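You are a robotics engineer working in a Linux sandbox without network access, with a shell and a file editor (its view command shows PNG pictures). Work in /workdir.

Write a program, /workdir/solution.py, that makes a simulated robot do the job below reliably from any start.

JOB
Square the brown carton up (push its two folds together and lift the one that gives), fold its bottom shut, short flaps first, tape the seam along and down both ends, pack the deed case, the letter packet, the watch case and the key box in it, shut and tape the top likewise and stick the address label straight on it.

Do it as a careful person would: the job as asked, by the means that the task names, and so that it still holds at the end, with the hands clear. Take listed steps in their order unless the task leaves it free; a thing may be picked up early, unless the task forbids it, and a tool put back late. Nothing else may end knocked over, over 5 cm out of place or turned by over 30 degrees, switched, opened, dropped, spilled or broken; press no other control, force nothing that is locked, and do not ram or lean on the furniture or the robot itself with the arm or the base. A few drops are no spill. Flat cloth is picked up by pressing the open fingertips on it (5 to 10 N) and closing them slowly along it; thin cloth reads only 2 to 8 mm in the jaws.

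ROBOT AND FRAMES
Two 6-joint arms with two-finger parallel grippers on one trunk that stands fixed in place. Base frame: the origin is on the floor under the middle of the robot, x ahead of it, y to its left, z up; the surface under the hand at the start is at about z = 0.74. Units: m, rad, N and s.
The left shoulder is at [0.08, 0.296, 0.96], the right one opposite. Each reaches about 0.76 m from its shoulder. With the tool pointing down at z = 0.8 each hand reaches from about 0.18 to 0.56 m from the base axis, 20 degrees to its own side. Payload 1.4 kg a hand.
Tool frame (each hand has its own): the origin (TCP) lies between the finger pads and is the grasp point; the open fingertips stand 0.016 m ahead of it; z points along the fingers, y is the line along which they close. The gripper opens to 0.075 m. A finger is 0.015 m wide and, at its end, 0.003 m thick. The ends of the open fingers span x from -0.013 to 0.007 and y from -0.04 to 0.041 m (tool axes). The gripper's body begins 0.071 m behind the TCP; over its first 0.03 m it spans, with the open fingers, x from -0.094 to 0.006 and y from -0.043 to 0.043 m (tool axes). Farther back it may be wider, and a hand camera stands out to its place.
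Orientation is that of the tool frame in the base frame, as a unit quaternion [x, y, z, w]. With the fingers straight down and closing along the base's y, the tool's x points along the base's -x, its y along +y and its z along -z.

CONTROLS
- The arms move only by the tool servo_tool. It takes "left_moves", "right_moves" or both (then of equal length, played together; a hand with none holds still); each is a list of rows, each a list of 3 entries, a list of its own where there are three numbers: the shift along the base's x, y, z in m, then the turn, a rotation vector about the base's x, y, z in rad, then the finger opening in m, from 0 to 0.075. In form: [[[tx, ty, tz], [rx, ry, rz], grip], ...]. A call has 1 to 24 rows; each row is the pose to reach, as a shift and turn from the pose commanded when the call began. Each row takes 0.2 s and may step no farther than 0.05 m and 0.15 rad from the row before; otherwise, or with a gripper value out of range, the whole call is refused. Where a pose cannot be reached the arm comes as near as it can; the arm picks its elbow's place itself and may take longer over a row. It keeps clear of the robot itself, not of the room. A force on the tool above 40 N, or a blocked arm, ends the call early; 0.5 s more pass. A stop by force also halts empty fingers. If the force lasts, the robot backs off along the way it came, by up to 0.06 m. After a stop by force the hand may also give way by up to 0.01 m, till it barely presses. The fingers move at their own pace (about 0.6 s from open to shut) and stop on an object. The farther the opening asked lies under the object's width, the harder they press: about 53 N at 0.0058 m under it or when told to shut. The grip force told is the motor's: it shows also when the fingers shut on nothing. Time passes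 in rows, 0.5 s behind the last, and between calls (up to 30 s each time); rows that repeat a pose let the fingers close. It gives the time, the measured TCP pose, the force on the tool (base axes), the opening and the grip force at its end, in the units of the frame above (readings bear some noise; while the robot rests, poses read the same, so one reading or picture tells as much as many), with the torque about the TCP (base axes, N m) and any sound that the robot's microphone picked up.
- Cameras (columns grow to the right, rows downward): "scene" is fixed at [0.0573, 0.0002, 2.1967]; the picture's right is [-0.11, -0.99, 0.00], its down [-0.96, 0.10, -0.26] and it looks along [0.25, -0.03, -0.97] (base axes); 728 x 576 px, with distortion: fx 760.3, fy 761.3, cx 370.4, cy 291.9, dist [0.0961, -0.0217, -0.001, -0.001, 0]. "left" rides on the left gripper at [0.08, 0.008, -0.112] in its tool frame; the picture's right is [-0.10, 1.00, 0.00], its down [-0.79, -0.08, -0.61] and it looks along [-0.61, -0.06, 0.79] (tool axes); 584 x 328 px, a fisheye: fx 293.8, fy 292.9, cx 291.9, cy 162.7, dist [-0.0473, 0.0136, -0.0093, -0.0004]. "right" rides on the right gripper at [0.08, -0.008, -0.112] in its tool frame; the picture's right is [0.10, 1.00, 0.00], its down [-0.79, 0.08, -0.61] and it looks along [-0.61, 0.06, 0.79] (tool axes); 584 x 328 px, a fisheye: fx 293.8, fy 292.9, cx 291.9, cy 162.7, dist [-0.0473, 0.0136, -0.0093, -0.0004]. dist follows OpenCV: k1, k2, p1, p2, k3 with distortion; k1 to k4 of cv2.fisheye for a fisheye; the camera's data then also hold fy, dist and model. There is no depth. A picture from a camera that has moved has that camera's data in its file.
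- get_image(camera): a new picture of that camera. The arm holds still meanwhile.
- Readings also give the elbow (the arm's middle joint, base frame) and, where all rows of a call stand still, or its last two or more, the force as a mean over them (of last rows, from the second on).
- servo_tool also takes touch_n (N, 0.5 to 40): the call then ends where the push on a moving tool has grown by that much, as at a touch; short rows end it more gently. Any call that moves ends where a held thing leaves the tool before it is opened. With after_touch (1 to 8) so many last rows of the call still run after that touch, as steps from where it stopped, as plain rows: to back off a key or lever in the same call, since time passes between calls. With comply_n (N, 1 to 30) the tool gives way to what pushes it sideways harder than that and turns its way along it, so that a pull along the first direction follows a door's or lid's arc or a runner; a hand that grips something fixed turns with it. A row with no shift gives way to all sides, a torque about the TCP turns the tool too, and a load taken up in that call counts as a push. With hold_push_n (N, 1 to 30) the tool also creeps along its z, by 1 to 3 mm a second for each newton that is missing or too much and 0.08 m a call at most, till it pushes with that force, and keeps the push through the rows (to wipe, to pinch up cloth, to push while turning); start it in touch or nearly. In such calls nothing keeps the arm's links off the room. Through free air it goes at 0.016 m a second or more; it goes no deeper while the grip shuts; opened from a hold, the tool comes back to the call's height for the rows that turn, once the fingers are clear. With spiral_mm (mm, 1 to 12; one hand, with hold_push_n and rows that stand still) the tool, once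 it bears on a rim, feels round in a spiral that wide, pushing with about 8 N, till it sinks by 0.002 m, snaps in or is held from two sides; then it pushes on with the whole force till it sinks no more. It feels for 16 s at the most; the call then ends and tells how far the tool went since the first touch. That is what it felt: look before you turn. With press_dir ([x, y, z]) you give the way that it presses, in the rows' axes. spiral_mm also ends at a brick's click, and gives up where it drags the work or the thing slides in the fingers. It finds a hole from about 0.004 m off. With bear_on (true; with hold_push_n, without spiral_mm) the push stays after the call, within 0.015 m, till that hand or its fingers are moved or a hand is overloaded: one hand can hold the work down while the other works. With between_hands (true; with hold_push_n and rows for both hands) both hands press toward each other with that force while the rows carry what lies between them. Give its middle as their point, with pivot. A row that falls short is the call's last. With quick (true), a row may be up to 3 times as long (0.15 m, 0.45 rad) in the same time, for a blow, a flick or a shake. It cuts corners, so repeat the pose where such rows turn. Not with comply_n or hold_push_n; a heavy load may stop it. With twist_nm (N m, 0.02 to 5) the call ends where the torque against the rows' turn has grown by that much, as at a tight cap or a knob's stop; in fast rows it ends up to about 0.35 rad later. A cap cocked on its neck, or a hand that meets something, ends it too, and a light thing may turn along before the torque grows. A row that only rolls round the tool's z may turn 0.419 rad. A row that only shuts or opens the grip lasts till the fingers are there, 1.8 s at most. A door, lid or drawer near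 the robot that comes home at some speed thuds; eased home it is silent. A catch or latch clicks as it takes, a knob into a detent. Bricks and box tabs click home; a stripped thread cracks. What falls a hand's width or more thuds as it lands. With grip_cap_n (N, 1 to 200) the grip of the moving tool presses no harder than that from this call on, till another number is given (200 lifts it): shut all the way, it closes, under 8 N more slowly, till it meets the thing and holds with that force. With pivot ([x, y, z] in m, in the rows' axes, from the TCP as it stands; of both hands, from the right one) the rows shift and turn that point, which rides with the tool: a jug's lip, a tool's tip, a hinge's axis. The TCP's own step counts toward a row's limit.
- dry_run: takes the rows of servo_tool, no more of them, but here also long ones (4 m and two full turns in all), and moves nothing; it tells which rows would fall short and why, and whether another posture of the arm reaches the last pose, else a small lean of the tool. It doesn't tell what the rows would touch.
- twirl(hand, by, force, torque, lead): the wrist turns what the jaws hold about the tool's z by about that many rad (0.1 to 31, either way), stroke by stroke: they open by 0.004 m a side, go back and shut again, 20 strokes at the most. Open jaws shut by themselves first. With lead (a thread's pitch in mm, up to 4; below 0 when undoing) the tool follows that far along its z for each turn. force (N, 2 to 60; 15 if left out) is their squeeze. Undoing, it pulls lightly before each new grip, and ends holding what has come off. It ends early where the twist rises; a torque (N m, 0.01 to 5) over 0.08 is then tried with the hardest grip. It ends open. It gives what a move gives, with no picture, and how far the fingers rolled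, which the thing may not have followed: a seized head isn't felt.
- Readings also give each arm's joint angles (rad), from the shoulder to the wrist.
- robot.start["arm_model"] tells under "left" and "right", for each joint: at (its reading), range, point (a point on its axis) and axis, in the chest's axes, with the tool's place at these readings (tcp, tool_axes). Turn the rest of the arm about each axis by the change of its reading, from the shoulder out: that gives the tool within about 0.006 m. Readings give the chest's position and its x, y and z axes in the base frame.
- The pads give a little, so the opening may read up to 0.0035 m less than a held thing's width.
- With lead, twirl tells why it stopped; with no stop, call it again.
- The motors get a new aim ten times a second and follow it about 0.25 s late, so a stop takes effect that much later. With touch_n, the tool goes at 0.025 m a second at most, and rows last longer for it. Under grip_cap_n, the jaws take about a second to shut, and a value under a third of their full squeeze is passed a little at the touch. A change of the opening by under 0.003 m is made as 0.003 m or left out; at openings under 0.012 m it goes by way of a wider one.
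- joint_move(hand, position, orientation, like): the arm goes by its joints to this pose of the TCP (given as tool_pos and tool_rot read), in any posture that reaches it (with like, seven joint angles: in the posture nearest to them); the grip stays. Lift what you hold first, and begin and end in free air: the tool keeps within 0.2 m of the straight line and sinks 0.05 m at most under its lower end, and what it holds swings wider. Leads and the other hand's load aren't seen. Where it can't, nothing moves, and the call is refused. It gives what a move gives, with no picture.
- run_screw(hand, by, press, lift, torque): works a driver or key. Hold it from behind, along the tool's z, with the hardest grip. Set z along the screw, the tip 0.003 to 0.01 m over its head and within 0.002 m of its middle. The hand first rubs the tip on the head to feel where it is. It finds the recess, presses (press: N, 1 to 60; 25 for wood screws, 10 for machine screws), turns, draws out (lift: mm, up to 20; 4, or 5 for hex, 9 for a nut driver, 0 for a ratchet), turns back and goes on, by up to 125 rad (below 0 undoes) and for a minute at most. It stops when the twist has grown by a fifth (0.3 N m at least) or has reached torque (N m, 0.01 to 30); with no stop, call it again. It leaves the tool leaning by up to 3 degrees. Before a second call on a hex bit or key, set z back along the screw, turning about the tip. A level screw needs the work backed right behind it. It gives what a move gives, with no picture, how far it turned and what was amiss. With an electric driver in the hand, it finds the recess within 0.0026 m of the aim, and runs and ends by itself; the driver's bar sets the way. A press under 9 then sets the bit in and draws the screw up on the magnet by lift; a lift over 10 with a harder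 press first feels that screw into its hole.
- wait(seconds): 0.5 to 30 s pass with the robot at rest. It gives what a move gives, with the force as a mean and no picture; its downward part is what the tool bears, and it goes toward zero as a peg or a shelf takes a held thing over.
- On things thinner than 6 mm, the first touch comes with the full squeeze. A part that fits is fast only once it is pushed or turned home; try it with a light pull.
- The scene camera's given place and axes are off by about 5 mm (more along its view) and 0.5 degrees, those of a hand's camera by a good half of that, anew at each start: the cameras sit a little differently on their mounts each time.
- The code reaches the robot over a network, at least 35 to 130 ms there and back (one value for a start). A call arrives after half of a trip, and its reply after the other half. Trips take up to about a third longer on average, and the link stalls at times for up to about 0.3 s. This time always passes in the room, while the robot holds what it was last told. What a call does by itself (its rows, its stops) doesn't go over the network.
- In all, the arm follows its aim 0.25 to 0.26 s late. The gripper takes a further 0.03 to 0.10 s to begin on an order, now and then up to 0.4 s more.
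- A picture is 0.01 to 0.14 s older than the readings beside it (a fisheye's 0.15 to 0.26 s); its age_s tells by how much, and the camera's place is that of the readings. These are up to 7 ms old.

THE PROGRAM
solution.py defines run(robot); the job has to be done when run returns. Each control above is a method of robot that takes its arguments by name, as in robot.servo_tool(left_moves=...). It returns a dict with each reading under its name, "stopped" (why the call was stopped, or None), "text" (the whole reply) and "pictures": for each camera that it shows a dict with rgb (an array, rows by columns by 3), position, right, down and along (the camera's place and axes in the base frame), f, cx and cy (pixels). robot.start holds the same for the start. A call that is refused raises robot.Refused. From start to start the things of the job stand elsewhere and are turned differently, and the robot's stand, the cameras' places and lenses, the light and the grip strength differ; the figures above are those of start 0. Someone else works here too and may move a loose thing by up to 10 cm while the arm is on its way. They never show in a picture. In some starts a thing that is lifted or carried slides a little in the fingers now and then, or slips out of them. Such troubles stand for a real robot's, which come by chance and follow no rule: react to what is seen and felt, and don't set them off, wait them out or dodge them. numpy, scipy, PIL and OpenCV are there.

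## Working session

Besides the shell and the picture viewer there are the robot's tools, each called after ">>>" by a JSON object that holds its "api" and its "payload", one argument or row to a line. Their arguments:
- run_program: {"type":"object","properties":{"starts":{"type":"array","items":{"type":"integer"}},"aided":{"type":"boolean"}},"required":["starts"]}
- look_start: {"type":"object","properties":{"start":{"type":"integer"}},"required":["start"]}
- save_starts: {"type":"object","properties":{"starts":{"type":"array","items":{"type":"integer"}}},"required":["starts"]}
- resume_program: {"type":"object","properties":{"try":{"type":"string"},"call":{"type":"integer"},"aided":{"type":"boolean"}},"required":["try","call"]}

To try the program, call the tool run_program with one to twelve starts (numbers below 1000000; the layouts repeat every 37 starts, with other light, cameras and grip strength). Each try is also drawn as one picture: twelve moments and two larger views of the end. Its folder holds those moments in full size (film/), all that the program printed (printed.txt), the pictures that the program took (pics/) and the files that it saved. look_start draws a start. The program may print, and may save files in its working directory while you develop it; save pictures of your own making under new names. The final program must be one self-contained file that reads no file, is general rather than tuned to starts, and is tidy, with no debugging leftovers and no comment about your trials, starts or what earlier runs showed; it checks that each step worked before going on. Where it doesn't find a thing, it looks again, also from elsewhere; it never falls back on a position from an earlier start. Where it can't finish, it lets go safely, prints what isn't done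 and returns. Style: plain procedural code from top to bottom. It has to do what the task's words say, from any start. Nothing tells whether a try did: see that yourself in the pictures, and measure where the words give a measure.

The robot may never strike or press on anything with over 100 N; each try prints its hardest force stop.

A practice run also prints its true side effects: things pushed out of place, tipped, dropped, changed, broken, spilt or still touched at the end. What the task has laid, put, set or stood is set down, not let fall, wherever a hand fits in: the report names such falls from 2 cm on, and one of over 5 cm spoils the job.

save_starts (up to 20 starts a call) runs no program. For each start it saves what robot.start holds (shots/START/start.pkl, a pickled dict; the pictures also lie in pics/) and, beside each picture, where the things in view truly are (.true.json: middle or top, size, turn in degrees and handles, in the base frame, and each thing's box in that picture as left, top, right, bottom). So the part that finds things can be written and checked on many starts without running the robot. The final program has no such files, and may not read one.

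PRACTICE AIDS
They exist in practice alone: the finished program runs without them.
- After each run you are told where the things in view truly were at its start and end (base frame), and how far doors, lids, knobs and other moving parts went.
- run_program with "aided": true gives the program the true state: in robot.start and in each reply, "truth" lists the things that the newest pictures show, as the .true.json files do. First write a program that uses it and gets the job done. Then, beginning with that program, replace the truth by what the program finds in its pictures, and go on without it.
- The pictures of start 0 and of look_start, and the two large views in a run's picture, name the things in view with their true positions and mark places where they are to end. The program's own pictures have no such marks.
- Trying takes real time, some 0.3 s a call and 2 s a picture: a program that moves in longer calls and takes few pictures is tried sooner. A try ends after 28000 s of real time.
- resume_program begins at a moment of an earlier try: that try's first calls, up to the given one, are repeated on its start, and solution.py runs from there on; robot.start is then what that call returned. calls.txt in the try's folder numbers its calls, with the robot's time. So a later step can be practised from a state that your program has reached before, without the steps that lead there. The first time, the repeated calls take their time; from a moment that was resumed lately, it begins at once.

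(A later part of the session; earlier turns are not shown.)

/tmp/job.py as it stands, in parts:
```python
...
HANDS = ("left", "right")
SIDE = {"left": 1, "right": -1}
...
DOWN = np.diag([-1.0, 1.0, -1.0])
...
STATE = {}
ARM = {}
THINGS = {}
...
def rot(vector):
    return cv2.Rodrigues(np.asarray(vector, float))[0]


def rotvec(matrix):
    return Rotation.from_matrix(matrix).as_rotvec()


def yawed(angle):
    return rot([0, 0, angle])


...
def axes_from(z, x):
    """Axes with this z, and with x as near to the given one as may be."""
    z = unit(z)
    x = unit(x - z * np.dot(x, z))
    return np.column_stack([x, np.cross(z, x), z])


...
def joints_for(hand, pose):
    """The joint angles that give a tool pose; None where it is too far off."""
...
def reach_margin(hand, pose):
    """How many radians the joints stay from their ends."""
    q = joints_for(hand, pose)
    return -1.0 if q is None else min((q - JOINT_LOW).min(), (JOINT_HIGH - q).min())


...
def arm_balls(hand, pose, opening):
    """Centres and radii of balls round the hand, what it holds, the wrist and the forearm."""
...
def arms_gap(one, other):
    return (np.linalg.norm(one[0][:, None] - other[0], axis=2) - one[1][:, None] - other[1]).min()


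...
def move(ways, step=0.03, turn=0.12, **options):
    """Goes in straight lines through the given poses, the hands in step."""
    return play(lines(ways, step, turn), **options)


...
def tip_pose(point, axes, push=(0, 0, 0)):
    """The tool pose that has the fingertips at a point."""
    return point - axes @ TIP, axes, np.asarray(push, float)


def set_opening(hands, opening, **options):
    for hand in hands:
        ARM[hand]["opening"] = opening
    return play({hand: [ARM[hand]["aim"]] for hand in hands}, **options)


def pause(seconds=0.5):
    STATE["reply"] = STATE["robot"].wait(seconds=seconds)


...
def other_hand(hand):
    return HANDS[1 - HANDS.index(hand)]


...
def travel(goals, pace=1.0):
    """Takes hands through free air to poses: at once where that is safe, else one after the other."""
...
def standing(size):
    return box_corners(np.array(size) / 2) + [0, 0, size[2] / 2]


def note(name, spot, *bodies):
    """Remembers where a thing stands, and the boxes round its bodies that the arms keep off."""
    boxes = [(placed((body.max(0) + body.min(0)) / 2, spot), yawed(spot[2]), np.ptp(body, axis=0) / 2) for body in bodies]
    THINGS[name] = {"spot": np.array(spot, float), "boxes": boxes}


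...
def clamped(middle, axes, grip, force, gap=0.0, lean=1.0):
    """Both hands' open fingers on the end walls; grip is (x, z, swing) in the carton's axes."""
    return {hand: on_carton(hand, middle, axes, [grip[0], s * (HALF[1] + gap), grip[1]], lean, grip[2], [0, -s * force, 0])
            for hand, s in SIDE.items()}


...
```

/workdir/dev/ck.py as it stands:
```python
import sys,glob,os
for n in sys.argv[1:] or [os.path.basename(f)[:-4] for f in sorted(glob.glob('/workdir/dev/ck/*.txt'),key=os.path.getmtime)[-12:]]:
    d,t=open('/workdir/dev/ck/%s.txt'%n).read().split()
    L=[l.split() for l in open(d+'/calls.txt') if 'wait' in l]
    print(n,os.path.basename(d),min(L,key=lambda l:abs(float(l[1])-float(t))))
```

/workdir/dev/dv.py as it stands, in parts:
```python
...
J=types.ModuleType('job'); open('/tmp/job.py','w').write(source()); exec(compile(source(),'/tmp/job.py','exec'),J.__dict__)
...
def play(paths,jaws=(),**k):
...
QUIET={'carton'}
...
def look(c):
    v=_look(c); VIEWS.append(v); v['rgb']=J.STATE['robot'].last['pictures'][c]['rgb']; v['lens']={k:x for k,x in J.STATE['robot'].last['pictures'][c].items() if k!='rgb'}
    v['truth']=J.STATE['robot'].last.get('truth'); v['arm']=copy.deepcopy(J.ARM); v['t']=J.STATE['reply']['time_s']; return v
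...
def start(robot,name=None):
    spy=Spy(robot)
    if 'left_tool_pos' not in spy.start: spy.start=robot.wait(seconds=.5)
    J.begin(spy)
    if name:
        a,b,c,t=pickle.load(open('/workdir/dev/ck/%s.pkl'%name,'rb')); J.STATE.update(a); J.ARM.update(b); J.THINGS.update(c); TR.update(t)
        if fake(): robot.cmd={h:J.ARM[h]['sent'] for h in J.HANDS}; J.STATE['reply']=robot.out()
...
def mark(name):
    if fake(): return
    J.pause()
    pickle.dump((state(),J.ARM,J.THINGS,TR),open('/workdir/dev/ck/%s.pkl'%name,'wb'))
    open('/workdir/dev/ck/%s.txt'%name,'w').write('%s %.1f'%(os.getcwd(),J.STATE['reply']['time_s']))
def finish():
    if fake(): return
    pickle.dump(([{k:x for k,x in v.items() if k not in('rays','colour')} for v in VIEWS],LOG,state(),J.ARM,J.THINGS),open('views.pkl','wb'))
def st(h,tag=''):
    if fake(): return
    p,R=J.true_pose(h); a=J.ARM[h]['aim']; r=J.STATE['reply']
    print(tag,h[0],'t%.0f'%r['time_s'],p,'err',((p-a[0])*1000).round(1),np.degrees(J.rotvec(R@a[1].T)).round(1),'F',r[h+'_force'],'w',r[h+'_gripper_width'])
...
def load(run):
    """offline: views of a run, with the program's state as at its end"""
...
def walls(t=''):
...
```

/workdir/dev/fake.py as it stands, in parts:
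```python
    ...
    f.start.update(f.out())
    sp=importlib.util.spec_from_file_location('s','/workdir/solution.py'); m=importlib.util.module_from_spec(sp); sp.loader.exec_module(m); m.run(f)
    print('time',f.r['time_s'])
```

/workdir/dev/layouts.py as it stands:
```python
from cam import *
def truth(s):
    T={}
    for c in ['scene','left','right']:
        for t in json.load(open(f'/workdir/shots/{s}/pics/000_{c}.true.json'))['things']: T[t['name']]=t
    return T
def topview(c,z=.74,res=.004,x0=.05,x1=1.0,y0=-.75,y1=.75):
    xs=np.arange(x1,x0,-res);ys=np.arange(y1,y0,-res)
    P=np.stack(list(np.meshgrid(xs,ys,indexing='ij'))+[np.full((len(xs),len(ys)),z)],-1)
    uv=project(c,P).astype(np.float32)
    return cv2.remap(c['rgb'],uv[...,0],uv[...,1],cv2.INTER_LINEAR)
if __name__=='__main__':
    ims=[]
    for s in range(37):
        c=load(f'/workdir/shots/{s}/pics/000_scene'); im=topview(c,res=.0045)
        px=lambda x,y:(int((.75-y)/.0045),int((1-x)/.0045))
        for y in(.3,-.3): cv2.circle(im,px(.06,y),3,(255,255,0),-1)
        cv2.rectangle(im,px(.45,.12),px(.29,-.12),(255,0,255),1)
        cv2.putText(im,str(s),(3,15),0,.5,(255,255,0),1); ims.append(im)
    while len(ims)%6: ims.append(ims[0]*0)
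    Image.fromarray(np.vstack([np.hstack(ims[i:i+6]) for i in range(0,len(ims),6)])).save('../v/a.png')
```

```bash
cd /workdir && python dev/ck.py stood19; cat > dev/src/f_flaps.py <<'E'


# ---------------------------------------------------------------- folding the flaps
# A rim is (middle, axes) of the carton's upper opening: x across it, away from the robot, y along it, z up.

def on_short_flap(hand, rim, fold, lean, force=0.0, gap=0.0, reach=0.055, across=0.01):
    """Open fingers on the outer face of the short flap that is folded in by an angle."""
    s = SIDE[hand]
    along, face = np.array([0, -s * np.sin(fold), np.cos(fold)]), np.array([0, s * np.cos(fold), np.sin(fold)])
    point = [-s * across, s * 0.12, -0.004] + reach * along + (0.0032 + gap + 0.01 * abs(np.cos(lean + fold))) * face
    axes = rot([-s * lean, 0, 0]) @ axes_from(-Z, s * Y)
    return tip_pose(rim[0] + rim[1] @ point, rim[1] @ axes, rim[1] @ face * -force)


def on_short_flaps(rim, *numbers, **options):
    return {hand: on_short_flap(hand, rim, *numbers, **options) for hand in HANDS}
E
cat >> dev/dv.py <<'E'

def true_rim(look=True):
    if look: J.look('scene')
    l,r=(np.array(TR['brown carton %s wall'%h]['centre']) for h in J.HANDS); d=l-r
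    yaw=np.arctan2(-d[0],d[1]); c=(l+r)/2+[0,0,.051]-np.array(GAUGE)
    J.note('carton',[c[0],c[1],yaw],J.standing([.17,.26,c[2]-.74+.08]))
    return c,J.yawed(yaw)
GAUGE=[.007,.004,0]
E
cat > solution.py <<'E'
import sys; sys.path.insert(0,'/workdir/dev')
from dv import *
def run(robot):
    start(robot,'stood19')
    try:
        QUIET.update(['gun']); T=J.together; g=(0,.025,-1.13)
        def P(F,gap=0,up=0,lean=1.33): return J.clamped(np.array([.40,-.02,.871+up]),J.rot([0,1.57,0]),g,F,gap,lean=lean)
        J.move(T([P(0,.005),P(0,.03,.01),P(0,.05,.06,1.0)]),step=.01); walls('free')
        rim=true_rim(False); print(rim[0],J.rotvec(rim[1])); mark('free19')
        rim=(rim[0],np.eye(3)); S=J.on_short_flaps
        for h in J.HANDS: J.ARM[h]['opening']=.07
        J.travel(S(rim,0,.9,gap=.04))
        J.move(T([S(rim,0,.9,gap=.005),S(rim,0,.9,2.5)]),step=.006); walls('touch')
        lean=lambda f:np.interp(f,[0,1.57,2.2],[.9,.55,.45])
        for a,b in ((0,.7),(.7,1.57),(1.57,2.1)):
            J.play(T([S(rim,f,lean(f),3.5) for f in np.linspace(a,b,8)])); walls(b)
        J.move(T([S(rim,1.57,.55),S(rim,1.0,.6,gap=.04)]),step=.01); walls('off'); J.pause(5); walls('later'); mark('short19')
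    except J.Trouble as e: print(e)
    finally: finish()
E
python dev/fake.py 19
```

```text
stood19 045_start19 ['83', '123.3', 's', 'wait']
   WARN {('l', 'feeder'): (-0.006, 2, 10), ('r', 'ik'): (-0.04, 9, 10)}
[0.421 0.008 0.864] [ 0.     0.    -0.162]
   WARN {('r', 'ik'): (-0.018, 0, 27)}
time 25.8
```

```bash
cd /workdir && sed -i 's/P(0,.005),P(0,.03,.01),P(0,.05,.06,1.0)/P(0,.005,.003),P(0,.02,.02),P(0,.04,.07,1.25)/' solution.py && python dev/fake.py 19
```

```text
   WARN {('r', 'ik'): (-0.06, 9, 10)}
[0.421 0.008 0.864] [ 0.     0.    -0.162]
   WARN {('r', 'ik'): (-0.017, 0, 29)}
time 25.8
```

>>> {"api": "resume_program", "payload": {
  "try": "045_start19",
  "call": 83,
  "aided": true
}}

```text
start 19: the program ran to its end; ended at 154 s after 18 calls; force stops 0; side effects: none; picture: runs/046_start19/film.png
truly, at the start (base frame, m): brown carton middle [0.45, 0.122, 0.742], turned -94.0 degrees; deed case middle [0.489, -0.445, 0.758], turned 113.0 degrees; brown carton inside top [0.405, 0.125, 0.823], turned -94.0 degrees; letter packet middle [0.308, 0.481, 0.752], turned 110.0 degrees; watch case middle [0.425, 0.538, 0.756], turned -101.0 degrees; key box middle [0.429, 0.348, 0.753], turned 77.0 degrees; address label middle [0.54, 0.38, 0.815], turned -90.0 degrees; brown carton back bottom flap middle [0.348, -0.031, 0.751], turned to 0.0 degrees (shut 90.0, open 0.0); brown carton front bottom flap middle [0.359, 0.128, 0.742], turned to 0.0 degrees (shut 90.0, open 0.0); brown carton back wall middle [0.439, -0.037, 0.751], turned to 178.0 degrees (shut 90.0, open 0.0); brown carton left bottom flap middle [0.365, 0.168, 0.748], turned to 0.0 degrees (shut 90.0, open 0.0); brown carton left wall middle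 [0.453, 0.162, 0.748], turned to 2.0 degrees (shut 90.0, open 0.0); label feeder middle [0.566, 0.38, 0.777], turned -90.0 degrees; brown carton back top flap middle [0.53, -0.043, 0.751], turned to 0.0 degrees (shut 90.0, open 0.0); brown carton left top flap middle [0.54, 0.157, 0.748], turned to 0.0 degrees (shut 90.0, open 0.0); brown carton front top flap middle [0.541, 0.116, 0.742], turned to 0.0 degrees (shut 90.0, open 0.0)
truly, at the end (base frame, m): brown carton middle [0.32, -0.026, 0.871], turned -6.0 degrees; deed case middle [0.489, -0.445, 0.758], turned 113.0 degrees; brown carton inside top [0.328, 0.055, 0.916], turned -6.0 degrees; letter packet middle [0.308, 0.481, 0.752], turned 110.0 degrees; watch case middle [0.425, 0.538, 0.756], turned -101.0 degrees; key box middle [0.429, 0.348, 0.753], turned 77.0 degrees; address label middle [0.54, 0.38, 0.815], turned -90.0 degrees; brown carton back bottom flap middle [0.466, 0.044, 0.963], turned to -0.7 degrees (shut 90.0, open 0.0); brown carton front bottom flap middle [0.32, -0.027, 0.963], turned to -1.0 degrees (shut 90.0, open 0.0); brown carton left bottom flap middle [0.273, 0.021, 0.959], turned to 1.4 degrees (shut 90.0, open 0.0); brown carton right bottom flap middle [0.513, -0.004, 0.959], turned to 1.4 degrees (shut 90.0, open 0.0); brown carton back wall middle [0.466, 0.044, 0.871], turned to 150.1 degrees (shut 90.0, open 0.0); brown carton left wall middle [0.273, 0.022, 0.871], turned to 29.9 degrees (shut 90.0, open 0.0); brown carton right wall middle [0.513, -0.005, 0.871], turned to 29.9 degrees (shut 90.0, open 0.0); brown carton back top flap middle [0.466, 0.045, 0.78], turned to -1.1 degrees (shut 90.0, open 0.0); brown carton front top flap middle [0.32, -0.026, 0.78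], turned to -0.7 degrees (shut 90.0, open 0.0)
truly, parts that move: brown carton back bottom flap turns from 90 (shut) to 0 (open) degrees: 0 at the start, -2 to 0 on the way, -0.7 at the end; brown carton front bottom flap turns from 90 (shut) to 0 (open) degrees: 0 at the start, -2.2 to 0 on the way, -1 at the end; brown carton back wall turns from 90 (shut) to 0 (open) degrees: 178 at the start, 87.7 to 178 on the way, 150.1 at the end; brown carton left bottom flap turns from 90 (shut) to 0 (open) degrees: 0 at the start, 0 to 3 on the way, 1.4 at the end; brown carton left wall turns from 90 (shut) to 0 (open) degrees: 2 at the start, 2 to 92.3 on the way, 29.9 at the end; brown carton back top flap turns from 90 (shut) to 0 (open) degrees: 0 at the start, -2.1 to 0.5 on the way, -1.1 at the end; brown carton left top flap turns from 90 (shut) to 0 (open) degrees: 0 at the start, 0 to 0 on the way, 0 at the end; brown carton front top flap turns from 90 (shut) to 0 (open) degrees: 0 at the start, -3.2 to 0.3 on the way, -0.7 at the end
   WARN {('r', 'ik'): (-0.06, 9, 10)}
   NOTE t126 the right forearm leant on something, up to 16 N
free t126 [0.7, 0.1, -1.2] [0.2, -0.5, -0.4] a [63.8] l[0.392, 0.113, 0.871] r[0.413, -0.129, 0.871]
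[ 0.395 -0.012  0.922] [0.    0.    0.087]
touch t137 [-0.5, 0.1, 0.9] [0.2, 0.9, 0.0] a [57.1] l[0.366, 0.108, 0.871] r[0.442, -0.123, 0.871]
0.7 t140 [-0.7, 0.3, -0.3] [2.0, -0.6, 0.5] a [43.3] l[0.303, 0.067, 0.871] r[0.496, -0.081, 0.871]
1.57 t142 [-1.3, 1.8, 0.4] [0.3, -2.8, 0.6] a [27.9] l[0.284, 0.028, 0.871] r[0.515, -0.044, 0.871] lb 2 rb 2
2.1 t144 [-0.1, 3.7, 8.7] [-1.2, -3.8, 10.6] a [13.900000000000006] l[0.283, 0.017, 0.871] r[0.519, -0.031, 0.871] lb 3 rb 3 fb -2 bb -2 bt -2
off t147 [0.7, -0.4, -0.6] [-0.5, -0.2, -1.8] a [29.900000000000006] l[0.273, 0.022, 0.871] r[0.513, -0.005, 0.871] lb 1 rb 1 fb -1 bt -1
later t153 [0.4, -0.4, -0.9] [0.6, -0.6, 0.0] a [29.900000000000006] l[0.273, 0.022, 0.871] r[0.513, -0.005, 0.871] lb 1 rb 1 fb -1 bt -1
```

```bash
cd /workdir && python dev/ck.py free19; cat > dev/src/f_flaps.py <<'E'


# ---------------------------------------------------------------- folding the flaps
# A rim is (middle, axes) of the carton's upper opening: x across it, away from the robot, y along it, z up.

def short_flap(hand, fold):
    """The hinge of a short flap, its direction and its outer face's normal, in the rim's axes."""
    s = SIDE[hand]
    return (np.array([0, s * 0.12, -0.004]), np.array([0, -s * np.sin(fold), np.cos(fold)]),
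            np.array([0, s * np.cos(fold), np.sin(fold)]))


def pinching(hand, rim, angle=np.pi / 2, fold=0.0, reach=0.05, across=-0.015):
    """The fingers astride a short flap, their tips at a distance from its hinge."""
    hinge, along, face = short_flap(hand, fold)
    shear = yawed(angle - np.pi / 2)
    axes = rim[1] @ shear @ rot([SIDE[hand] * fold, 0, 0]) @ DOWN
    return tip_pose(rim[0] + rim[1] @ (hinge + shear @ (across * X + reach * along + 0.0016 * face)), axes)


def pushing(hand, rim, fold, lean, opening, force=0.0, reach=0.05, across=-0.015, finger=1):
    """The outer (1) or inner (-1) finger on a short flap's outer face, the tool leaning outward."""
    s = SIDE[hand]
    hinge, along, face = short_flap(hand, fold)
    axes = rim[1] @ rot([-s * lean, 0, 0]) @ DOWN
    point = rim[0] + rim[1] @ (hinge + across * X + reach * along + 0.0032 * face)
    return tip_pose(point - finger * s * opening / 2 * axes[:, 1], axes, rim[1] @ face * -force)
E
cat > solution.py <<'E'
import sys; sys.path.insert(0,'/workdir/dev')
from dv import *
def run(robot):
    start(robot,'free19')
    try:
        QUIET.update(['gun']); T=J.together; a=rad(63.8)
        rim=(np.array([.395,-.012,.922]),J.yawed(.087)); both=lambda *n,**k:{h:J.pinching(h,*n,**k) for h in J.HANDS}
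        for h in J.HANDS: J.ARM[h]['opening']=.05
        J.travel(both(rim,a,reach=.1)); J.move(T([both(rim,a)]),step=.015); J.set_opening(J.HANDS,0); walls('pinch')
        rim=(np.array([.40,-.012,.922]),np.eye(3))
        J.move(T([both(rim,rad(100))]),turn=.08); walls('over'); J.move(T([both(rim)]),turn=.08); walls('sq'); mark('pinch19')
        R='right'
        J.play({R:[J.pinching(R,rim,fold=f) for f in np.linspace(0,.45,6)]}); walls('.45')
        J.play({R:[J.pushing(R,rim,.45+.3*t,-.45+.45*t,.014+.026*t,2) for t in np.linspace(0,1,8)]},{R:.04}); walls('.75')
        for a,b in ((.75,1.57),(1.57,2.0)):
            J.play({R:[J.pushing(R,rim,f,np.interp(f,[.75,1.57,2],[0,.2,.2]),.04,3) for f in np.linspace(a,b,8)]}); walls(b)
            J.play({R:[J.pushing(R,rim,f,.2,.04,0) for f in np.linspace(b,.5,8)]}); walls('back')
    except J.Trouble as e: print(e)
    finally: finish()
E
python dev/fake.py 19
```

```text
free19 046_start19 ['86', '127.2', 's', 'wait']
there is no free way for the arm
time 0.0
```

```bash
cd /workdir && cat > /tmp/t.py <<'E'
import sys; sys.path.insert(0,'/workdir/dev')
from dv import *
import pickle
a,b,c,t=pickle.load(open('/workdir/dev/ck/free19.pkl','rb')); J.STATE.update(a); J.ARM.update(b); J.THINGS.update(c)
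rim=(np.array([.395,-.012,.922]),J.yawed(.087))
for a in (rad(63.8),np.pi/2):
  for r in (.1,.05):
    P={h:J.pinching(h,rim,a,reach=r) for h in J.HANDS}
    print(r,[(J.joints_for(h,P[h]),round(J.reach_margin(h,P[h]),2)) for h in J.HANDS],J.arms_gap(*[J.arm_balls(h,P[h],.05) for h in J.HANDS]))
E
python /tmp/t.py
```

```text
0.1 [(array([0.521, 0.604, 0.812, 1.725, 1.571, 0.15 ]), np.float64(-0.19)), (array([0.403, 0.595, 0.828, 1.719, 1.571, 0.774]), np.float64(-0.18))] 0.10303197489496987
0.05 [(array([0.521, 0.529, 1.138, 1.475, 1.571, 0.15 ]), np.float64(0.06)), (array([0.403, 0.522, 1.148, 1.472, 1.571, 0.774]), np.float64(0.06))] 0.10303197489496985
0.1 [(array([0.494, 0.573, 0.862, 1.706, 1.571, 0.581]), np.float64(-0.17)), (array([0.427, 0.64 , 0.752, 1.749, 1.571, 0.34 ]), np.float64(-0.21))] 0.10333777923775125
0.05 [(array([0.494, 0.506, 1.173, 1.463, 1.571, 0.581]), np.float64(0.07)), (array([0.427, 0.555, 1.097, 1.49 , 1.571, 0.34 ]), np.float64(0.05))] 0.1033377792377512
```

```bash
cd /workdir && python - <<'E'
s=open('/workdir/dev/src/f_flaps.py').read()
s=s.replace("reach=0.05, across=-0.015):","reach=0.05, across=-0.015, tilt=0.3):").replace("rot([SIDE[hand] * fold, 0, 0]) @ DOWN","rot([SIDE[hand] * fold, 0, 0]) @ rot([0, -tilt, 0]) @ DOWN")
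s=s.replace("across=-0.015, finger=1):","across=-0.015, finger=1, tilt=0.1):").replace("rot([-s * lean, 0, 0]) @ DOWN","rot([-s * lean, 0, 0]) @ rot([0, -tilt, 0]) @ DOWN")
open('/workdir/dev/src/f_flaps.py','w').write(s)
s=open('/workdir/solution.py').read()
s=s.replace(".014+.026*t,2)",".014+.026*t,2,tilt=.3-.2*t)").replace("reach=.1)","reach=.1,tilt=.4)")
open('/workdir/solution.py','w').write(s)
E
python dev/fake.py 19
```

```text
   WARN {('r', 'arm'): (-0.009, 5, 6)}
   WARN {('r', 'arm'): (-0.012, 0, 8)}
time 25.799999999999997
```

```bash
cd /workdir && sed -i 's/np.linspace(0,.45,6)/np.linspace(0,.35,5)/; s/\.45+\.3\*t,-\.45+\.45\*t/.35+.4*t,-.35+.35*t/' solution.py && python dev/fake.py 19
```

```text
time 25.599999999999998
```

>>> {"api": "resume_program", "payload": {
  "try": "046_start19",
  "call": 86,
  "aided": true
}}

```text
start 19: the program ran to its end; ended at 156 s after 22 calls; force stops 0; side effects: cp carton left bottom is still touched; picture: runs/047_start19/film.png
truly, at the start (base frame, m): brown carton middle [0.45, 0.122, 0.742], turned -94.0 degrees; deed case middle [0.489, -0.445, 0.758], turned 113.0 degrees; brown carton inside top [0.405, 0.125, 0.823], turned -94.0 degrees; letter packet middle [0.308, 0.481, 0.752], turned 110.0 degrees; watch case middle [0.425, 0.538, 0.756], turned -101.0 degrees; key box middle [0.429, 0.348, 0.753], turned 77.0 degrees; address label middle [0.54, 0.38, 0.815], turned -90.0 degrees; brown carton back bottom flap middle [0.348, -0.031, 0.751], turned to 0.0 degrees (shut 90.0, open 0.0); brown carton front bottom flap middle [0.359, 0.128, 0.742], turned to 0.0 degrees (shut 90.0, open 0.0); brown carton back wall middle [0.439, -0.037, 0.751], turned to 178.0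 degrees (shut 90.0, open 0.0); brown carton left bottom flap middle [0.365, 0.168, 0.748], turned to 0.0 degrees (shut 90.0, open 0.0); brown carton left wall middle [0.453, 0.162, 0.748], turned to 2.0 degrees (shut 90.0, open 0.0); label feeder middle [0.566, 0.38, 0.777], turned -90.0 degrees; brown carton back top flap middle [0.53, -0.043, 0.751], turned to 0.0 degrees (shut 90.0, open 0.0); brown carton left top flap middle [0.54, 0.157, 0.748], turned to 0.0 degrees (shut 90.0, open 0.0); brown carton front top flap middle [0.541, 0.116, 0.742], turned to 0.0 degrees (shut 90.0, open 0.0)
truly, at the end (base frame, m): brown carton middle [0.326, -0.001, 0.871], turned -87.0 degrees; deed case middle [0.489, -0.445, 0.758], turned 113.0 degrees; brown carton inside top [0.408, 0.003, 0.916], turned -87.0 degrees; letter packet middle [0.308, 0.481, 0.752], turned 110.0 degrees; watch case middle [0.425, 0.538, 0.756], turned -101.0 degrees; key box middle [0.429, 0.348, 0.753], turned 77.0 degrees; address label middle [0.54, 0.38, 0.815], turned -90.0 degrees; brown carton left bottom flap middle [0.402, 0.119, 0.959], turned to 2.6 degrees (shut 90.0, open 0.0); brown carton right bottom flap middle [0.414, -0.082, 0.917], turned to 91.1 degrees (shut 90.0, open 0.0); brown carton front bottom flap middle [0.326, -0.001, 0.963], turned to 0.0 degrees (shut 90.0, open 0.0); brown carton left wall middle [0.402, 0.121, 0.871], turned to 87.6 degrees (shut 90.0, open 0.0); brown carton right wall middle [0.414, -0.122, 0.871], turned to 87.6 degrees (shut 90.0, open 0.0); brown carton back bottom flap middle [0.491, 0.0, 0.963], turned to -1.5 degrees (shut 90.0, open 0.0); brown carton back wall middle [0.49, 0.0, 0.871], turned to 92.4 degrees (shut 90.0, open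 0.0); brown carton left top flap middle [0.402, 0.121, 0.784], turned to 0.0 degrees (shut 90.0, open 0.0); brown carton front top flap middle [0.327, -0.001, 0.78], turned to 0.5 degrees (shut 90.0, open 0.0)
truly, parts that move: brown carton back bottom flap turns from 90 (shut) to 0 (open) degrees: 0 at the start, -1.5 to 0 on the way, -1.5 at the end; brown carton front bottom flap turns from 90 (shut) to 0 (open) degrees: 0 at the start, 0 to 0 on the way, 0 at the end; brown carton back wall turns from 90 (shut) to 0 (open) degrees: 178 at the start, 83.9 to 178 on the way, 92.4 at the end; brown carton left bottom flap turns from 90 (shut) to 0 (open) degrees: 0 at the start, 0 to 2.6 on the way, 2.6 at the end; brown carton left wall turns from 90 (shut) to 0 (open) degrees: 2 at the start, 2 to 96.1 on the way, 87.6 at the end; brown carton back top flap turns from 90 (shut) to 0 (open) degrees: 0 at the start, 0 to 0.8 on the way, 0.8 at the end; brown carton left top flap turns from 90 (shut) to 0 (open) degrees: 0 at the start, 0 to 0 on the way, 0 at the end; brown carton front top flap turns from 90 (shut) to 0 (open) degrees: 0 at the start, 0 to 0.6 on the way, 0.5 at the end
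pinch t138 [0.5, 1.4, 1.2] [0.0, -1.6, -0.6] a [62.7] l[0.39, 0.114, 0.871] r[0.415, -0.129, 0.871] lb 2 rb 1
over t140 [-1.9, 0.9, -0.5] [1.2, 0.0, -0.3] a [96.1] l[0.401, 0.115, 0.871] r[0.413, -0.128, 0.871] lb 1
sq t141 [0.6, 0.3, 3.5] [-1.5, -1.3, 0.6] a [87.6] l[0.402, 0.113, 0.872] r[0.412, -0.131, 0.872] lb 1 rb 1
.45 t144 [-0.1, 1.5, 0.0] [0.2, -3.3, 0.5] a [87.7] l[0.402, 0.114, 0.872] r[0.411, -0.13, 0.872] lb 2 rb 20
.75 t146 [0.7, 0.8, -0.2] [-0.4, -5.9, 3.9] a [86.6] l[0.402, 0.12, 0.871] r[0.415, -0.124, 0.871] lb 2 rb 21
1.57 t149 [-0.2, 1.9, 1.9] [1.9, -1.5, 5.8] a [87.6] l[0.402, 0.121, 0.871] r[0.414, -0.123, 0.871] lb 2 rb 91 bb -2
back t151 [-0.2, 1.8, 3.7] [-0.3, -0.1, 0.5] a [87.5] l[0.402, 0.121, 0.871] r[0.414, -0.123, 0.871] lb 2 rb 46 bb -2
2.0 t153 [-1.8, 2.1, 0.7] [-0.4, -0.5, 2.9] a [87.5] l[0.402, 0.121, 0.871] r[0.414, -0.122, 0.871] lb 3 rb 123 bb -2
back t156 [-1.0, 0.9, 2.8] [-0.2, -0.4, -0.7] a [87.6] l[0.402, 0.121, 0.871] r[0.414, -0.122, 0.871] lb 3 rb 91 bb -2
```

```bash
cd /workdir && cat dev/sheet.py; ls runs/047_start19/pics runs/047_start19/film
```

```text
import sys,glob,os
from PIL import Image, ImageDraw
# usage: sheet.py run pattern cols scale [crop l,t,r,b] [indices]
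def last(): return sorted(glob.glob('/workdir/runs/*'),key=os.path.getmtime)[-1]
a=sys.argv[1:]
run=last() if a[0]=='last' else glob.glob('/workdir/runs/%s*'%a[0])[0]
fs=[]
for pat in a[1].split(','): fs+=glob.glob(run+'/'+(pat if '/' in pat else 'pics/*'+pat)+'*.png')
fs=sorted(set(fs),key=lambda f:(int(os.path.basename(f).split('_')[0]) if os.path.basename(f)[0].isdigit() else 0,f))
fs=[f for f in fs if not os.path.basename(f).startswith('000_')]
cols=int(a[2]);sc=float(a[3])
crop=tuple(map(int,a[4].split(','))) if len(a)>4 and a[4]!='-' else None
if len(a)>5: fs=eval('fs[%s]'%a[5]) if ':' in a[5] else [fs[int(i)] for i in a[5].split(',')]
ims=[]
for f in fs:
    im=Image.open(f).convert('RGB')
    if crop and (im.size[0]>600 or 'scene' not in a[1]): im=im.crop(crop)
    im=im.resize((int(im.size[0]*sc),int(im.size[1]*sc)),Image.LANCZOS)
    ImageDraw.Draw(im).text((3,3),os.path.basename(f)[:-4],fill=(255,255,0)); ims.append(im)
w=max(i.size[0] for i in ims);h=max(i.size[1] for i in ims)
W=Image.new('RGB',(w*min(cols,len(ims)),h*-(-len(ims)//cols)))
for i,im in enumerate(ims): W.paste(im,((i%cols)*w,(i//cols)*h))
W.save('/workdir/v/a.png'); print(run,len(ims),W.size)
runs/047_start19/film:
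00_122s.png
01_132s.png
02_138s.png
03_140s.png
04_141s.png
05_144s.png
06_146s.png
07_149s.png
08_151s.png
09_153s.png
10_156s.png
11_156s.png

runs/047_start19/pics:
115_scene.json
115_scene.png
117_scene.json
117_scene.png
119_scene.json
119_scene.png
122_scene.json
122_scene.png
124_scene.json
124_scene.png
126_scene.json
126_scene.png
128_scene.json
128_scene.png
130_scene.json
130_scene.png
132_scene.json
132_scene.png
```

View /workdir/runs/047_start19/film.png

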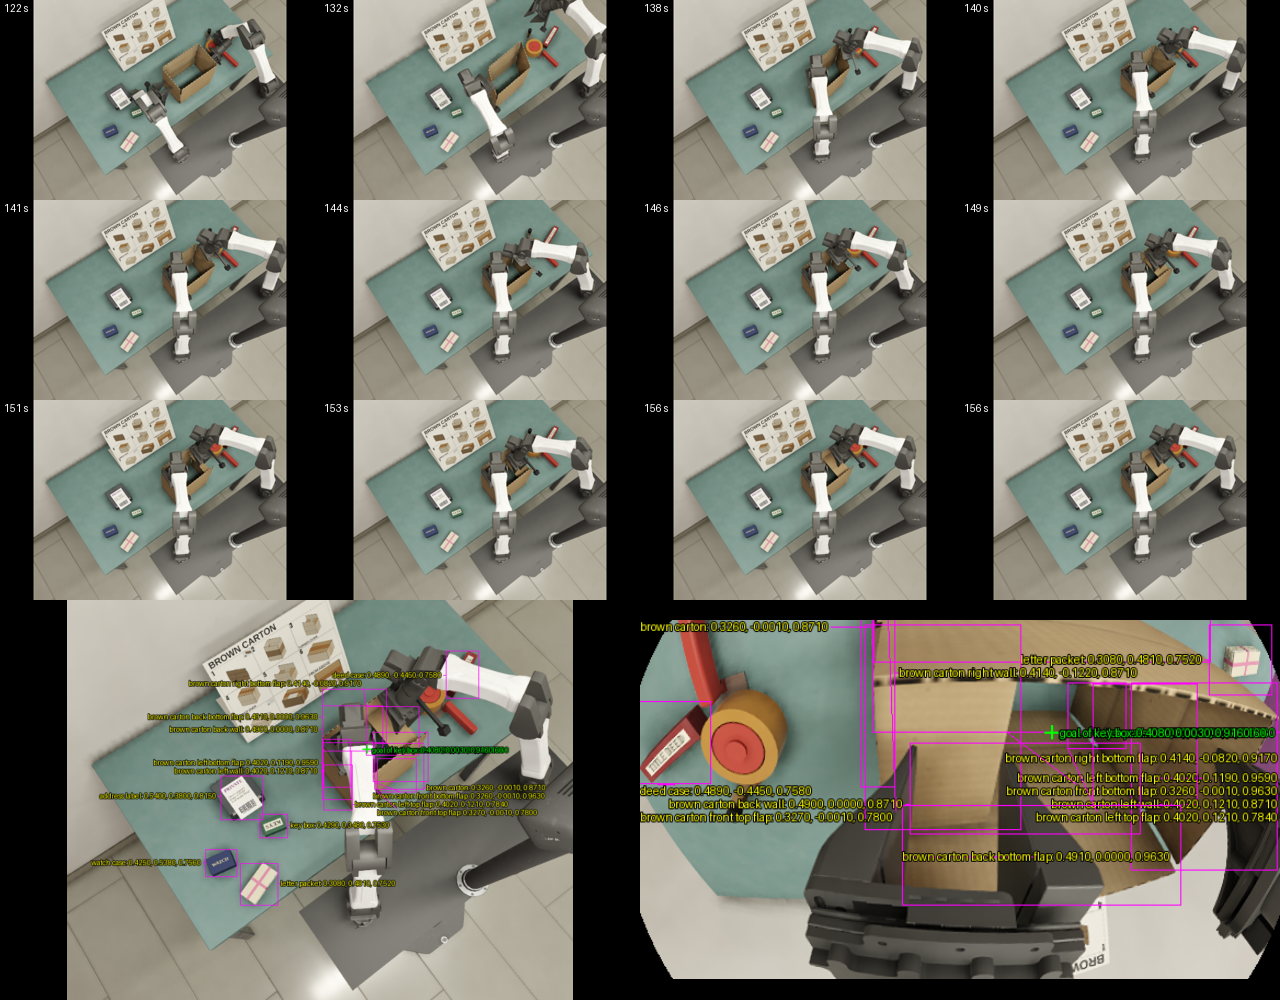

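```bash
cd /workdir && python dev/ck.py pinch19; cat > dev/src/f_flaps.py <<'E'


# ---------------------------------------------------------------- folding the flaps
# A rim is (middle, axes) of the carton's upper opening: x across it, away from the robot, y along it, z up.
# A flap is named by the direction in which its wall faces.

CARD = 0.0032


def on_flap(hand, rim, side, fold=0.0, lean=0.0, tilt=0.3, opening=CARD, force=0.0, reach=0.05, aside=0.015):
    """The outer finger's tip on the outer face of a flap that is folded in by an angle. The tool leans
    outward across the hinge, and is tilted along it toward its camera's side."""
    camera = -X if side[1] else SIDE[hand] * Y
    along, face = Z * np.cos(fold) - side * np.sin(fold), side * np.cos(fold) + Z * np.sin(fold)
    point = side * [0.08, 0.12, 0] - 0.004 * abs(side[1]) * Z + aside * camera + reach * along + CARD * face
    leaning = rot(lean * np.cross(Z, side))
    axes = leaning @ axes_from(-Z * np.cos(tilt) - camera * np.sin(tilt), camera)
    return tip_pose(rim[0] + rim[1] @ (point - leaning @ side * opening / 2), rim[1] @ axes, rim[1] @ face * -force)


def astride_short_flaps(rim, angle, **options):
    """Both hands astride the short flaps, when the end walls stand at an angle to the long walls."""
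    axes = rim[1] @ yawed(angle - np.pi / 2)
    return {hand: on_flap(hand, (rim[0] + 0.12 * s * (rim[1] - axes)[:, 1], axes), s * Y, **options)
            for hand, s in SIDE.items()}
E
cat > solution.py <<'E'
import sys; sys.path.insert(0,'/workdir/dev')
from dv import *
def run(robot):
    start(robot,'pinch19')
    try:
        QUIET.update(['gun']); T=J.together; R,L='right','left'; O=J.on_flap
        rim=(np.array([.40,-.012,.922]),J.yawed(-.02))
        J.move(T([J.astride_short_flaps(rim,rad(93))]),turn=.08); walls('sq')
        def short(h,top):
            sd=J.SIDE[h]*Y
            J.play({h:[O(h,rim,sd,f,-f) for f in np.linspace(0,.3,4)]})
            J.play({h:[O(h,rim,sd,.3+.45*t,-.3+.3*t,.3-.2*t,.014+.026*t,3) for t in np.linspace(0,1,8)]},{h:.04}); walls('.75')
            J.play({h:[O(h,rim,sd,f,np.interp(f,[.75,1.57,2],[0,.2,.2]),.1,.04,3) for f in np.linspace(.75,top,12)]}); walls(top)
            J.play({h:[O(h,rim,sd,f,.2,.1,.04) for f in np.linspace(top,.5,8)]}); walls('back')
        short(R,2.0)
        J.move({R:[O(R,rim,-Y,0,.3,.3,.04,reach=.1)]})
        J.travel({R:O(R,rim,X,tilt=.65,reach=.1,aside=.07)}); J.move({R:[O(R,rim,X,tilt=.6,aside=.07)]},step=.015); J.set_opening([R],0); walls('held'); mark('one19')
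        short(L,2.0)
        J.move({L:[O(L,rim,Y,0,.3,.3,.04,reach=.1)]}); J.set_opening([R],.04); J.move({R:[O(R,rim,X,tilt=.65,reach=.1,aside=.07)]}); J.pause(3); walls('free'); mark('two19')
    except J.Trouble as e: print(e)
    finally: finish()
E
python dev/fake.py 19
```

```text
pinch19 047_start19 ['96', '142.5', 's', 'wait']
time 30.999999999999996
```

>>> {"api": "resume_program", "payload": {
  "try": "047_start19",
  "call": 96,
  "aided": true
}}

```text
start 19: the program ran to its end; ended at 178 s after 28 calls; force stops 0; side effects: none; picture: runs/048_start19/film.png
truly, at the start (base frame, m): brown carton middle [0.45, 0.122, 0.742], turned -94.0 degrees; deed case middle [0.489, -0.445, 0.758], turned 113.0 degrees; brown carton inside top [0.405, 0.125, 0.823], turned -94.0 degrees; letter packet middle [0.308, 0.481, 0.752], turned 110.0 degrees; watch case middle [0.425, 0.538, 0.756], turned -101.0 degrees; key box middle [0.429, 0.348, 0.753], turned 77.0 degrees; address label middle [0.54, 0.38, 0.815], turned -90.0 degrees; brown carton back bottom flap middle [0.348, -0.031, 0.751], turned to 0.0 degrees (shut 90.0, open 0.0); brown carton front bottom flap middle [0.359, 0.128, 0.742], turned to 0.0 degrees (shut 90.0, open 0.0); brown carton back wall middle [0.439, -0.037, 0.751], turned to 178.0 degrees (shut 90.0, open 0.0); brown carton left bottom flap middle [0.365, 0.168, 0.748], turned to 0.0 degrees (shut 90.0, open 0.0); brown carton left wall middle [0.453, 0.162, 0.748], turned to 2.0 degrees (shut 90.0, open 0.0); label feeder middle [0.566, 0.38, 0.777], turned -90.0 degrees; brown carton back top flap middle [0.53, -0.043, 0.751], turned to 0.0 degrees (shut 90.0, open 0.0); brown carton left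 top flap middle [0.54, 0.157, 0.748], turned to 0.0 degrees (shut 90.0, open 0.0); brown carton front top flap middle [0.541, 0.116, 0.742], turned to 0.0 degrees (shut 90.0, open 0.0)
truly, at the end (base frame, m): brown carton middle [0.382, -0.04, 0.871], turned -59.0 degrees; deed case middle [0.489, -0.445, 0.758], turned 113.0 degrees; brown carton inside top [0.452, 0.003, 0.916], turned -59.0 degrees; letter packet middle [0.308, 0.481, 0.752], turned 110.0 degrees; watch case middle [0.425, 0.538, 0.756], turned -101.0 degrees; key box middle [0.429, 0.348, 0.753], turned 77.0 degrees; address label middle [0.54, 0.38, 0.815], turned -90.0 degrees; brown carton left bottom flap middle [0.402, 0.062, 0.959], turned to 0.2 degrees (shut 90.0, open 0.0); brown carton back bottom flap middle [0.545, -0.046, 0.963], turned to -0.0 degrees (shut 90.0, open 0.0); brown carton right bottom flap middle [0.526, -0.145, 0.959], turned to 2.8 degrees (shut 90.0, open 0.0); brown carton front bottom flap middle [0.382, -0.04, 0.963], turned to -1.2 degrees (shut 90.0, open 0.0); brown carton left wall middle [0.402, 0.062, 0.871], turned to 55.7 degrees (shut 90.0, open 0.0); brown carton back wall middle [0.545, -0.046, 0.871], turned to 124.3 degrees (shut 90.0, open 0.0); brown carton right wall middle [0.526, -0.147, 0.871], turned to 55.7 degrees (shut 90.0, open 0.0); brown carton right top flap middle [0.526, -0.147, 0.784], turned to 0.0 degrees (shut 90.0, open 0.0); brown carton left top flap middle [0.402, 0.062, 0.784], turned to -0.0 degrees (shut 90.0, open 0.0)
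truly, parts that move: brown carton back bottom flap turns from 90 (shut) to 0 (open) degrees: 0 at the start, 0 to 0 on the way, -0 at the end; brown carton front bottom flap turns from 90 (shut) to 0 (open) degrees: 0 at the start, -5 to 0 on the way, -1.2 at the end; brown carton back wall turns from 90 (shut) to 0 (open) degrees: 178 at the start, 83.9 to 178 on the way, 124.3 at the end; brown carton left bottom flap turns from 90 (shut) to 0 (open) degrees: 0 at the start, -0.4 to 15.9 on the way, 0.2 at the end; brown carton left wall turns from 90 (shut) to 0 (open) degrees: 2 at the start, 2 to 96.1 on the way, 55.7 at the end; brown carton back top flap turns from 90 (shut) to 0 (open) degrees: 0 at the start, -1.7 to 0.3 on the way, -1.1 at the end; brown carton left top flap turns from 90 (shut) to 0 (open) degrees: 0 at the start, 0 to 0 on the way, -0 at the end; brown carton front top flap turns from 90 (shut) to 0 (open) degrees: 0 at the start, 0 to 4.8 on the way, 1.4 at the end
sq t143 [-1.7, 1.5, -0.8] [2.3, -0.5, 3.7] a [89.8] l[0.405, 0.113, 0.872] r[0.411, -0.13, 0.871] lb 1 rb 1
.75 t147 [0.1, 3.2, -0.6] [0.1, -4.5, 4.4] a [89.1] l[0.404, 0.126, 0.872] r[0.413, -0.117, 0.871] lb 4 rb 17
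2.0 t150 [-0.8, 5.1, -0.7] [-0.3, -6.2, 33.3] a [89.9] l[0.403, 0.137, 0.873] r[0.407, -0.106, 0.871] lb 6 rb 4 ft 5
back t153 [-0.9, 2.7, -0.6] [1.2, -3.2, -0.6] a [86.0] l[0.399, 0.12, 0.872] r[0.421, -0.119, 0.91] lb 13 rb 5 ft 1
held t159 [-0.7, 0.5, 0.7] [2.3, 1.0, 2.7] a [66.8] l[0.405, 0.114, 0.872] r[0.507, -0.107, 0.871] lb 1 fb -1
.75 t164 [0.0, 0.2, 0.9] [1.5, 0.1, 0.8] a [58.0] l[0.406, 0.069, 0.871] r[0.527, -0.142, 0.871] lb 3 rb 3 fb -1
2.0 t168 [0.5, 1.2, 27.6] [0.1, 0.0, -0.5] a [56.1] l[0.401, 0.06, 0.871] r[0.528, -0.148, 0.872] rb 3 fb -1 bt -2
back t170 [-0.1, -0.5, -0.1] [0.7, 0.8, 0.9] a [55.9] l[0.401, 0.059, 0.871] r[0.529, -0.148, 0.871] rb 3 fb -1 bt -1
free t177 [0.4, -0.5, 0.2] [0.4, -0.4, 0.6] a [55.7] l[0.402, 0.062, 0.871] r[0.526, -0.147, 0.871] rb 3 fb -1 bt -1
```

```bash
cd /workdir && cat > solution.py <<'E'
import sys; sys.path.insert(0,'/workdir/dev')
from dv import *
def run(robot):
    start(robot,'pinch19')
    try:
        QUIET.update(['gun']); T=J.together; R,L='right','left'; O=J.on_flap
        rim=(np.array([.40,-.012,.922]),J.yawed(-.02))
        J.move(T([J.astride_short_flaps(rim,rad(93))]),turn=.08); walls('sq')
        def braced(h,poses):
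            o=J.other_hand(h); a=J.ARM[o]['aim']
            return {h:poses,o:[(a[0],a[1],-p[2]*[1,1,0]) for p in poses]}
        def short(h,tops):
            sd=J.SIDE[h]*Y; F=4.5
            J.play({h:[O(h,rim,sd,f,-f) for f in np.linspace(0,.3,4)]})
            J.play(braced(h,[O(h,rim,sd,.3+.45*t,-.3+.3*t,.3-.2*t,.014+.026*t,F,.05+.015*t) for t in np.linspace(0,1,8)]),{h:.04}); walls('.75'); st(R); st(L)
            a=.75
            for top in tops:
                J.play(braced(h,[O(h,rim,sd,f,np.interp(f,[.75,1.57,2],[0,.2,.15]),.1,.04,F,np.interp(f,[1.4,2],[.065,.05])) for f in np.linspace(a,top,10)])); walls(top); st(h)
                a=.5
                if top>1.3: J.play(braced(h,[O(h,rim,sd,f,.2,.1,.04,0,.06) for f in np.linspace(top,.5,8)])); walls('back')
                else: a=top
        short(R,(1.2,1.57,2.1)); mark('r19')
    except J.Trouble as e: print(e)
    finally: finish()
E
python dev/fake.py 19
```

```text
time 16.6
```

>>> {"api": "resume_program", "payload": {
  "try": "047_start19",
  "call": 96,
  "aided": true
}}

```text
start 19: the program ran to its end; ended at 161 s after 16 calls; force stops 0; side effects: cp carton left bottom is still touched; picture: runs/049_start19/film.png
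truly, at the start (base frame, m): brown carton middle [0.45, 0.122, 0.742], turned -94.0 degrees; deed case middle [0.489, -0.445, 0.758], turned 113.0 degrees; brown carton inside top [0.405, 0.125, 0.823], turned -94.0 degrees; letter packet middle [0.308, 0.481, 0.752], turned 110.0 degrees; watch case middle [0.425, 0.538, 0.756], turned -101.0 degrees; key box middle [0.429, 0.348, 0.753], turned 77.0 degrees; address label middle [0.54, 0.38, 0.815], turned -90.0 degrees; brown carton back bottom flap middle [0.348, -0.031, 0.751], turned to 0.0 degrees (shut 90.0, open 0.0); brown carton front bottom flap middle [0.359, 0.128, 0.742], turned to 0.0 degrees (shut 90.0, open 0.0); brown carton back wall middle [0.439, -0.037, 0.751], turned to 178.0 degrees (shut 90.0, open 0.0); brown carton left bottom flap middle [0.365, 0.168, 0.748], turned to 0.0 degrees (shut 90.0, open 0.0); brown carton left wall middle [0.453, 0.162, 0.748], turned to 2.0 degrees (shut 90.0, open 0.0); label feeder middle [0.566, 0.38, 0.777], turned -90.0 degrees; brown carton back top flap middle [0.53, -0.043, 0.751], turned to 0.0 degrees (shut 90.0, open 0.0); brown carton left top flap middle [0.54, 0.157, 0.748], turned to 0.0 degrees (shut 90.0, open 0.0); brown carton front top flap middle [0.541, 0.116, 0.742], turned to 0.0 degrees (shut 90.0, open 0.0)
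truly, at the end (base frame, m): brown carton middle [0.337, -0.016, 0.872], turned -84.0 degrees; deed case middle [0.489, -0.445, 0.758], turned 113.0 degrees; brown carton inside top [0.419, -0.008, 0.916], turned -84.0 degrees; letter packet middle [0.308, 0.481, 0.752], turned 110.0 degrees; watch case middle [0.425, 0.538, 0.756], turned -101.0 degrees; key box middle [0.429, 0.348, 0.753], turned 77.0 degrees; address label middle [0.54, 0.38, 0.815], turned -90.0 degrees; brown carton left bottom flap middle [0.407, 0.108, 0.959], turned to -0.3 degrees (shut 90.0, open 0.0); brown carton right bottom flap middle [0.429, -0.098, 0.938], turned to 61.9 degrees (shut 90.0, open 0.0); brown carton front bottom flap middle [0.337, -0.016, 0.963], turned to 0.0 degrees (shut 90.0, open 0.0); brown carton left wall middle [0.407, 0.108, 0.872], turned to 86.6 degrees (shut 90.0, open 0.0); brown carton right wall middle [0.431, -0.134, 0.872], turned to 86.6 degrees (shut 90.0, open 0.0); brown carton back bottom flap middle [0.502, -0.01, 0.963], turned to -1.5 degrees (shut 90.0, open 0.0); brown carton back wall middle [0.501, -0.01, 0.872], turned to 93.4 degrees (shut 90.0, open 0.0); brown carton left top flap middle [0.408, 0.108, 0.784], turned to 0.0 degrees (shut 90.0, open 0.0); brown carton right top flap middle [0.431, -0.134, 0.784], turned to -0.0 degrees (shut 90.0, open 0.0)
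truly, parts that move: brown carton back bottom flap turns from 90 (shut) to 0 (open) degrees: 0 at the start, -1.5 to 0 on the way, -1.5 at the end; brown carton front bottom flap turns from 90 (shut) to 0 (open) degrees: 0 at the start, 0 to 0 on the way, 0 at the end; brown carton back wall turns from 90 (shut) to 0 (open) degrees: 178 at the start, 90.2 to 178 on the way, 93.4 at the end; brown carton left bottom flap turns from 90 (shut) to 0 (open) degrees: 0 at the start, -0.6 to 5 on the way, -0.3 at the end; brown carton left wall turns from 90 (shut) to 0 (open) degrees: 2 at the start, 2 to 89.8 on the way, 86.6 at the end; brown carton back top flap turns from 90 (shut) to 0 (open) degrees: 0 at the start, 0 to 0 on the way, 0 at the end; brown carton left top flap turns from 90 (shut) to 0 (open) degrees: 0 at the start, 0 to 0 on the way, 0 at the end; brown carton front top flap turns from 90 (shut) to 0 (open) degrees: 0 at the start, 0 to 2.1 on the way, 0.8 at the end
sq t143 [-1.6, 1.5, -0.8] [2.3, -0.6, 3.9] a [89.8] l[0.405, 0.113, 0.872] r[0.411, -0.13, 0.871] lb 1 rb 1
.75 t147 [0.0, 5.9, -0.6] [-0.6, -6.5, -0.5] a [89.1] l[0.404, 0.127, 0.871] r[0.413, -0.117, 0.875] lb 5 rb 26
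 r t147 [ 0.383 -0.08   0.981] err [  3.8 -10.6  -2.4] [-2.8 -0.8  0.7] F [-0.6, -6.5, -0.5] w 0.0408
 l t147 [0.375 0.118 0.982] err [-4.8  9.5 -0.3] [ 2.8  0.8 -1. ] F [0.0, 5.9, -0.6] w 0.0025
1.2 t150 [-0.5, 1.9, 4.3] [2.0, -2.2, 3.8] a [89.5] l[0.404, 0.127, 0.871] r[0.411, -0.116, 0.871] lb 4 rb 64 ft 1
 r t150 [ 0.382 -0.062  0.959] err [ 2.  -7.9 -3.1] [-2.4 -0.5  0.6] F [2.0, -2.2, 3.8] w 0.0406
1.57 t152 [-1.6, 1.9, 2.5] [1.7, -0.9, 4.1] a [89.4] l[0.403, 0.127, 0.871] r[0.41, -0.116, 0.871] lb 4 rb 94 ft 2
 r t152 [ 0.38  -0.059  0.938] err [ 0.8 -4.9 -2.1] [-2.  -0.2  0.2] F [1.7, -0.9, 4.1] w 0.0404
back t155 [0.0, 2.5, 4.7] [1.2, 0.7, 0.6] a [89.4] l[0.403, 0.127, 0.871] r[0.41, -0.116, 0.871] lb 4 rb 48
2.1 t157 [0.9, -2.5, 2.6] [0.8, 2.7, 4.8] a [87.3] l[0.409, 0.107, 0.872] r[0.434, -0.135, 0.872] rb 115 bb -2
 r t157 [ 0.378 -0.067  0.912] err [-1.2  2.8 -1.9] [ 0.7  0.8 -0.4] F [0.8, 2.7, 4.8] w 0.04
back t160 [0.5, -0.1, 0.4] [2.2, 1.1, 0.6] a [86.6] l[0.407, 0.108, 0.872] r[0.431, -0.134, 0.872] rb 62 bb -2
```

```bash
cd /workdir && python - <<'E'
s=open('/workdir/solution.py').read()
s=s.replace("short(R,(1.2,1.57,2.1)); mark('r19')","short(R,(1.2,2.35)); mark('r19')").replace("np.interp(f,[1.4,2],[.065,.05])","np.interp(f,[1.4,2.3],[.065,.045])").replace("[0,.2,.15]","[0,.2,.0]")
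s=s.replace("walls('.75'); st(R); st(L)","walls('.75')").replace("-p[2]*[1,1,0])","-p[2]*[1,1,0]*(1.2 if p[2][1]*J.SIDE[h]<0 else .3))")
open('/workdir/solution.py','w').write(s)
E
python dev/fake.py 19
```

```text
time 12.0
```

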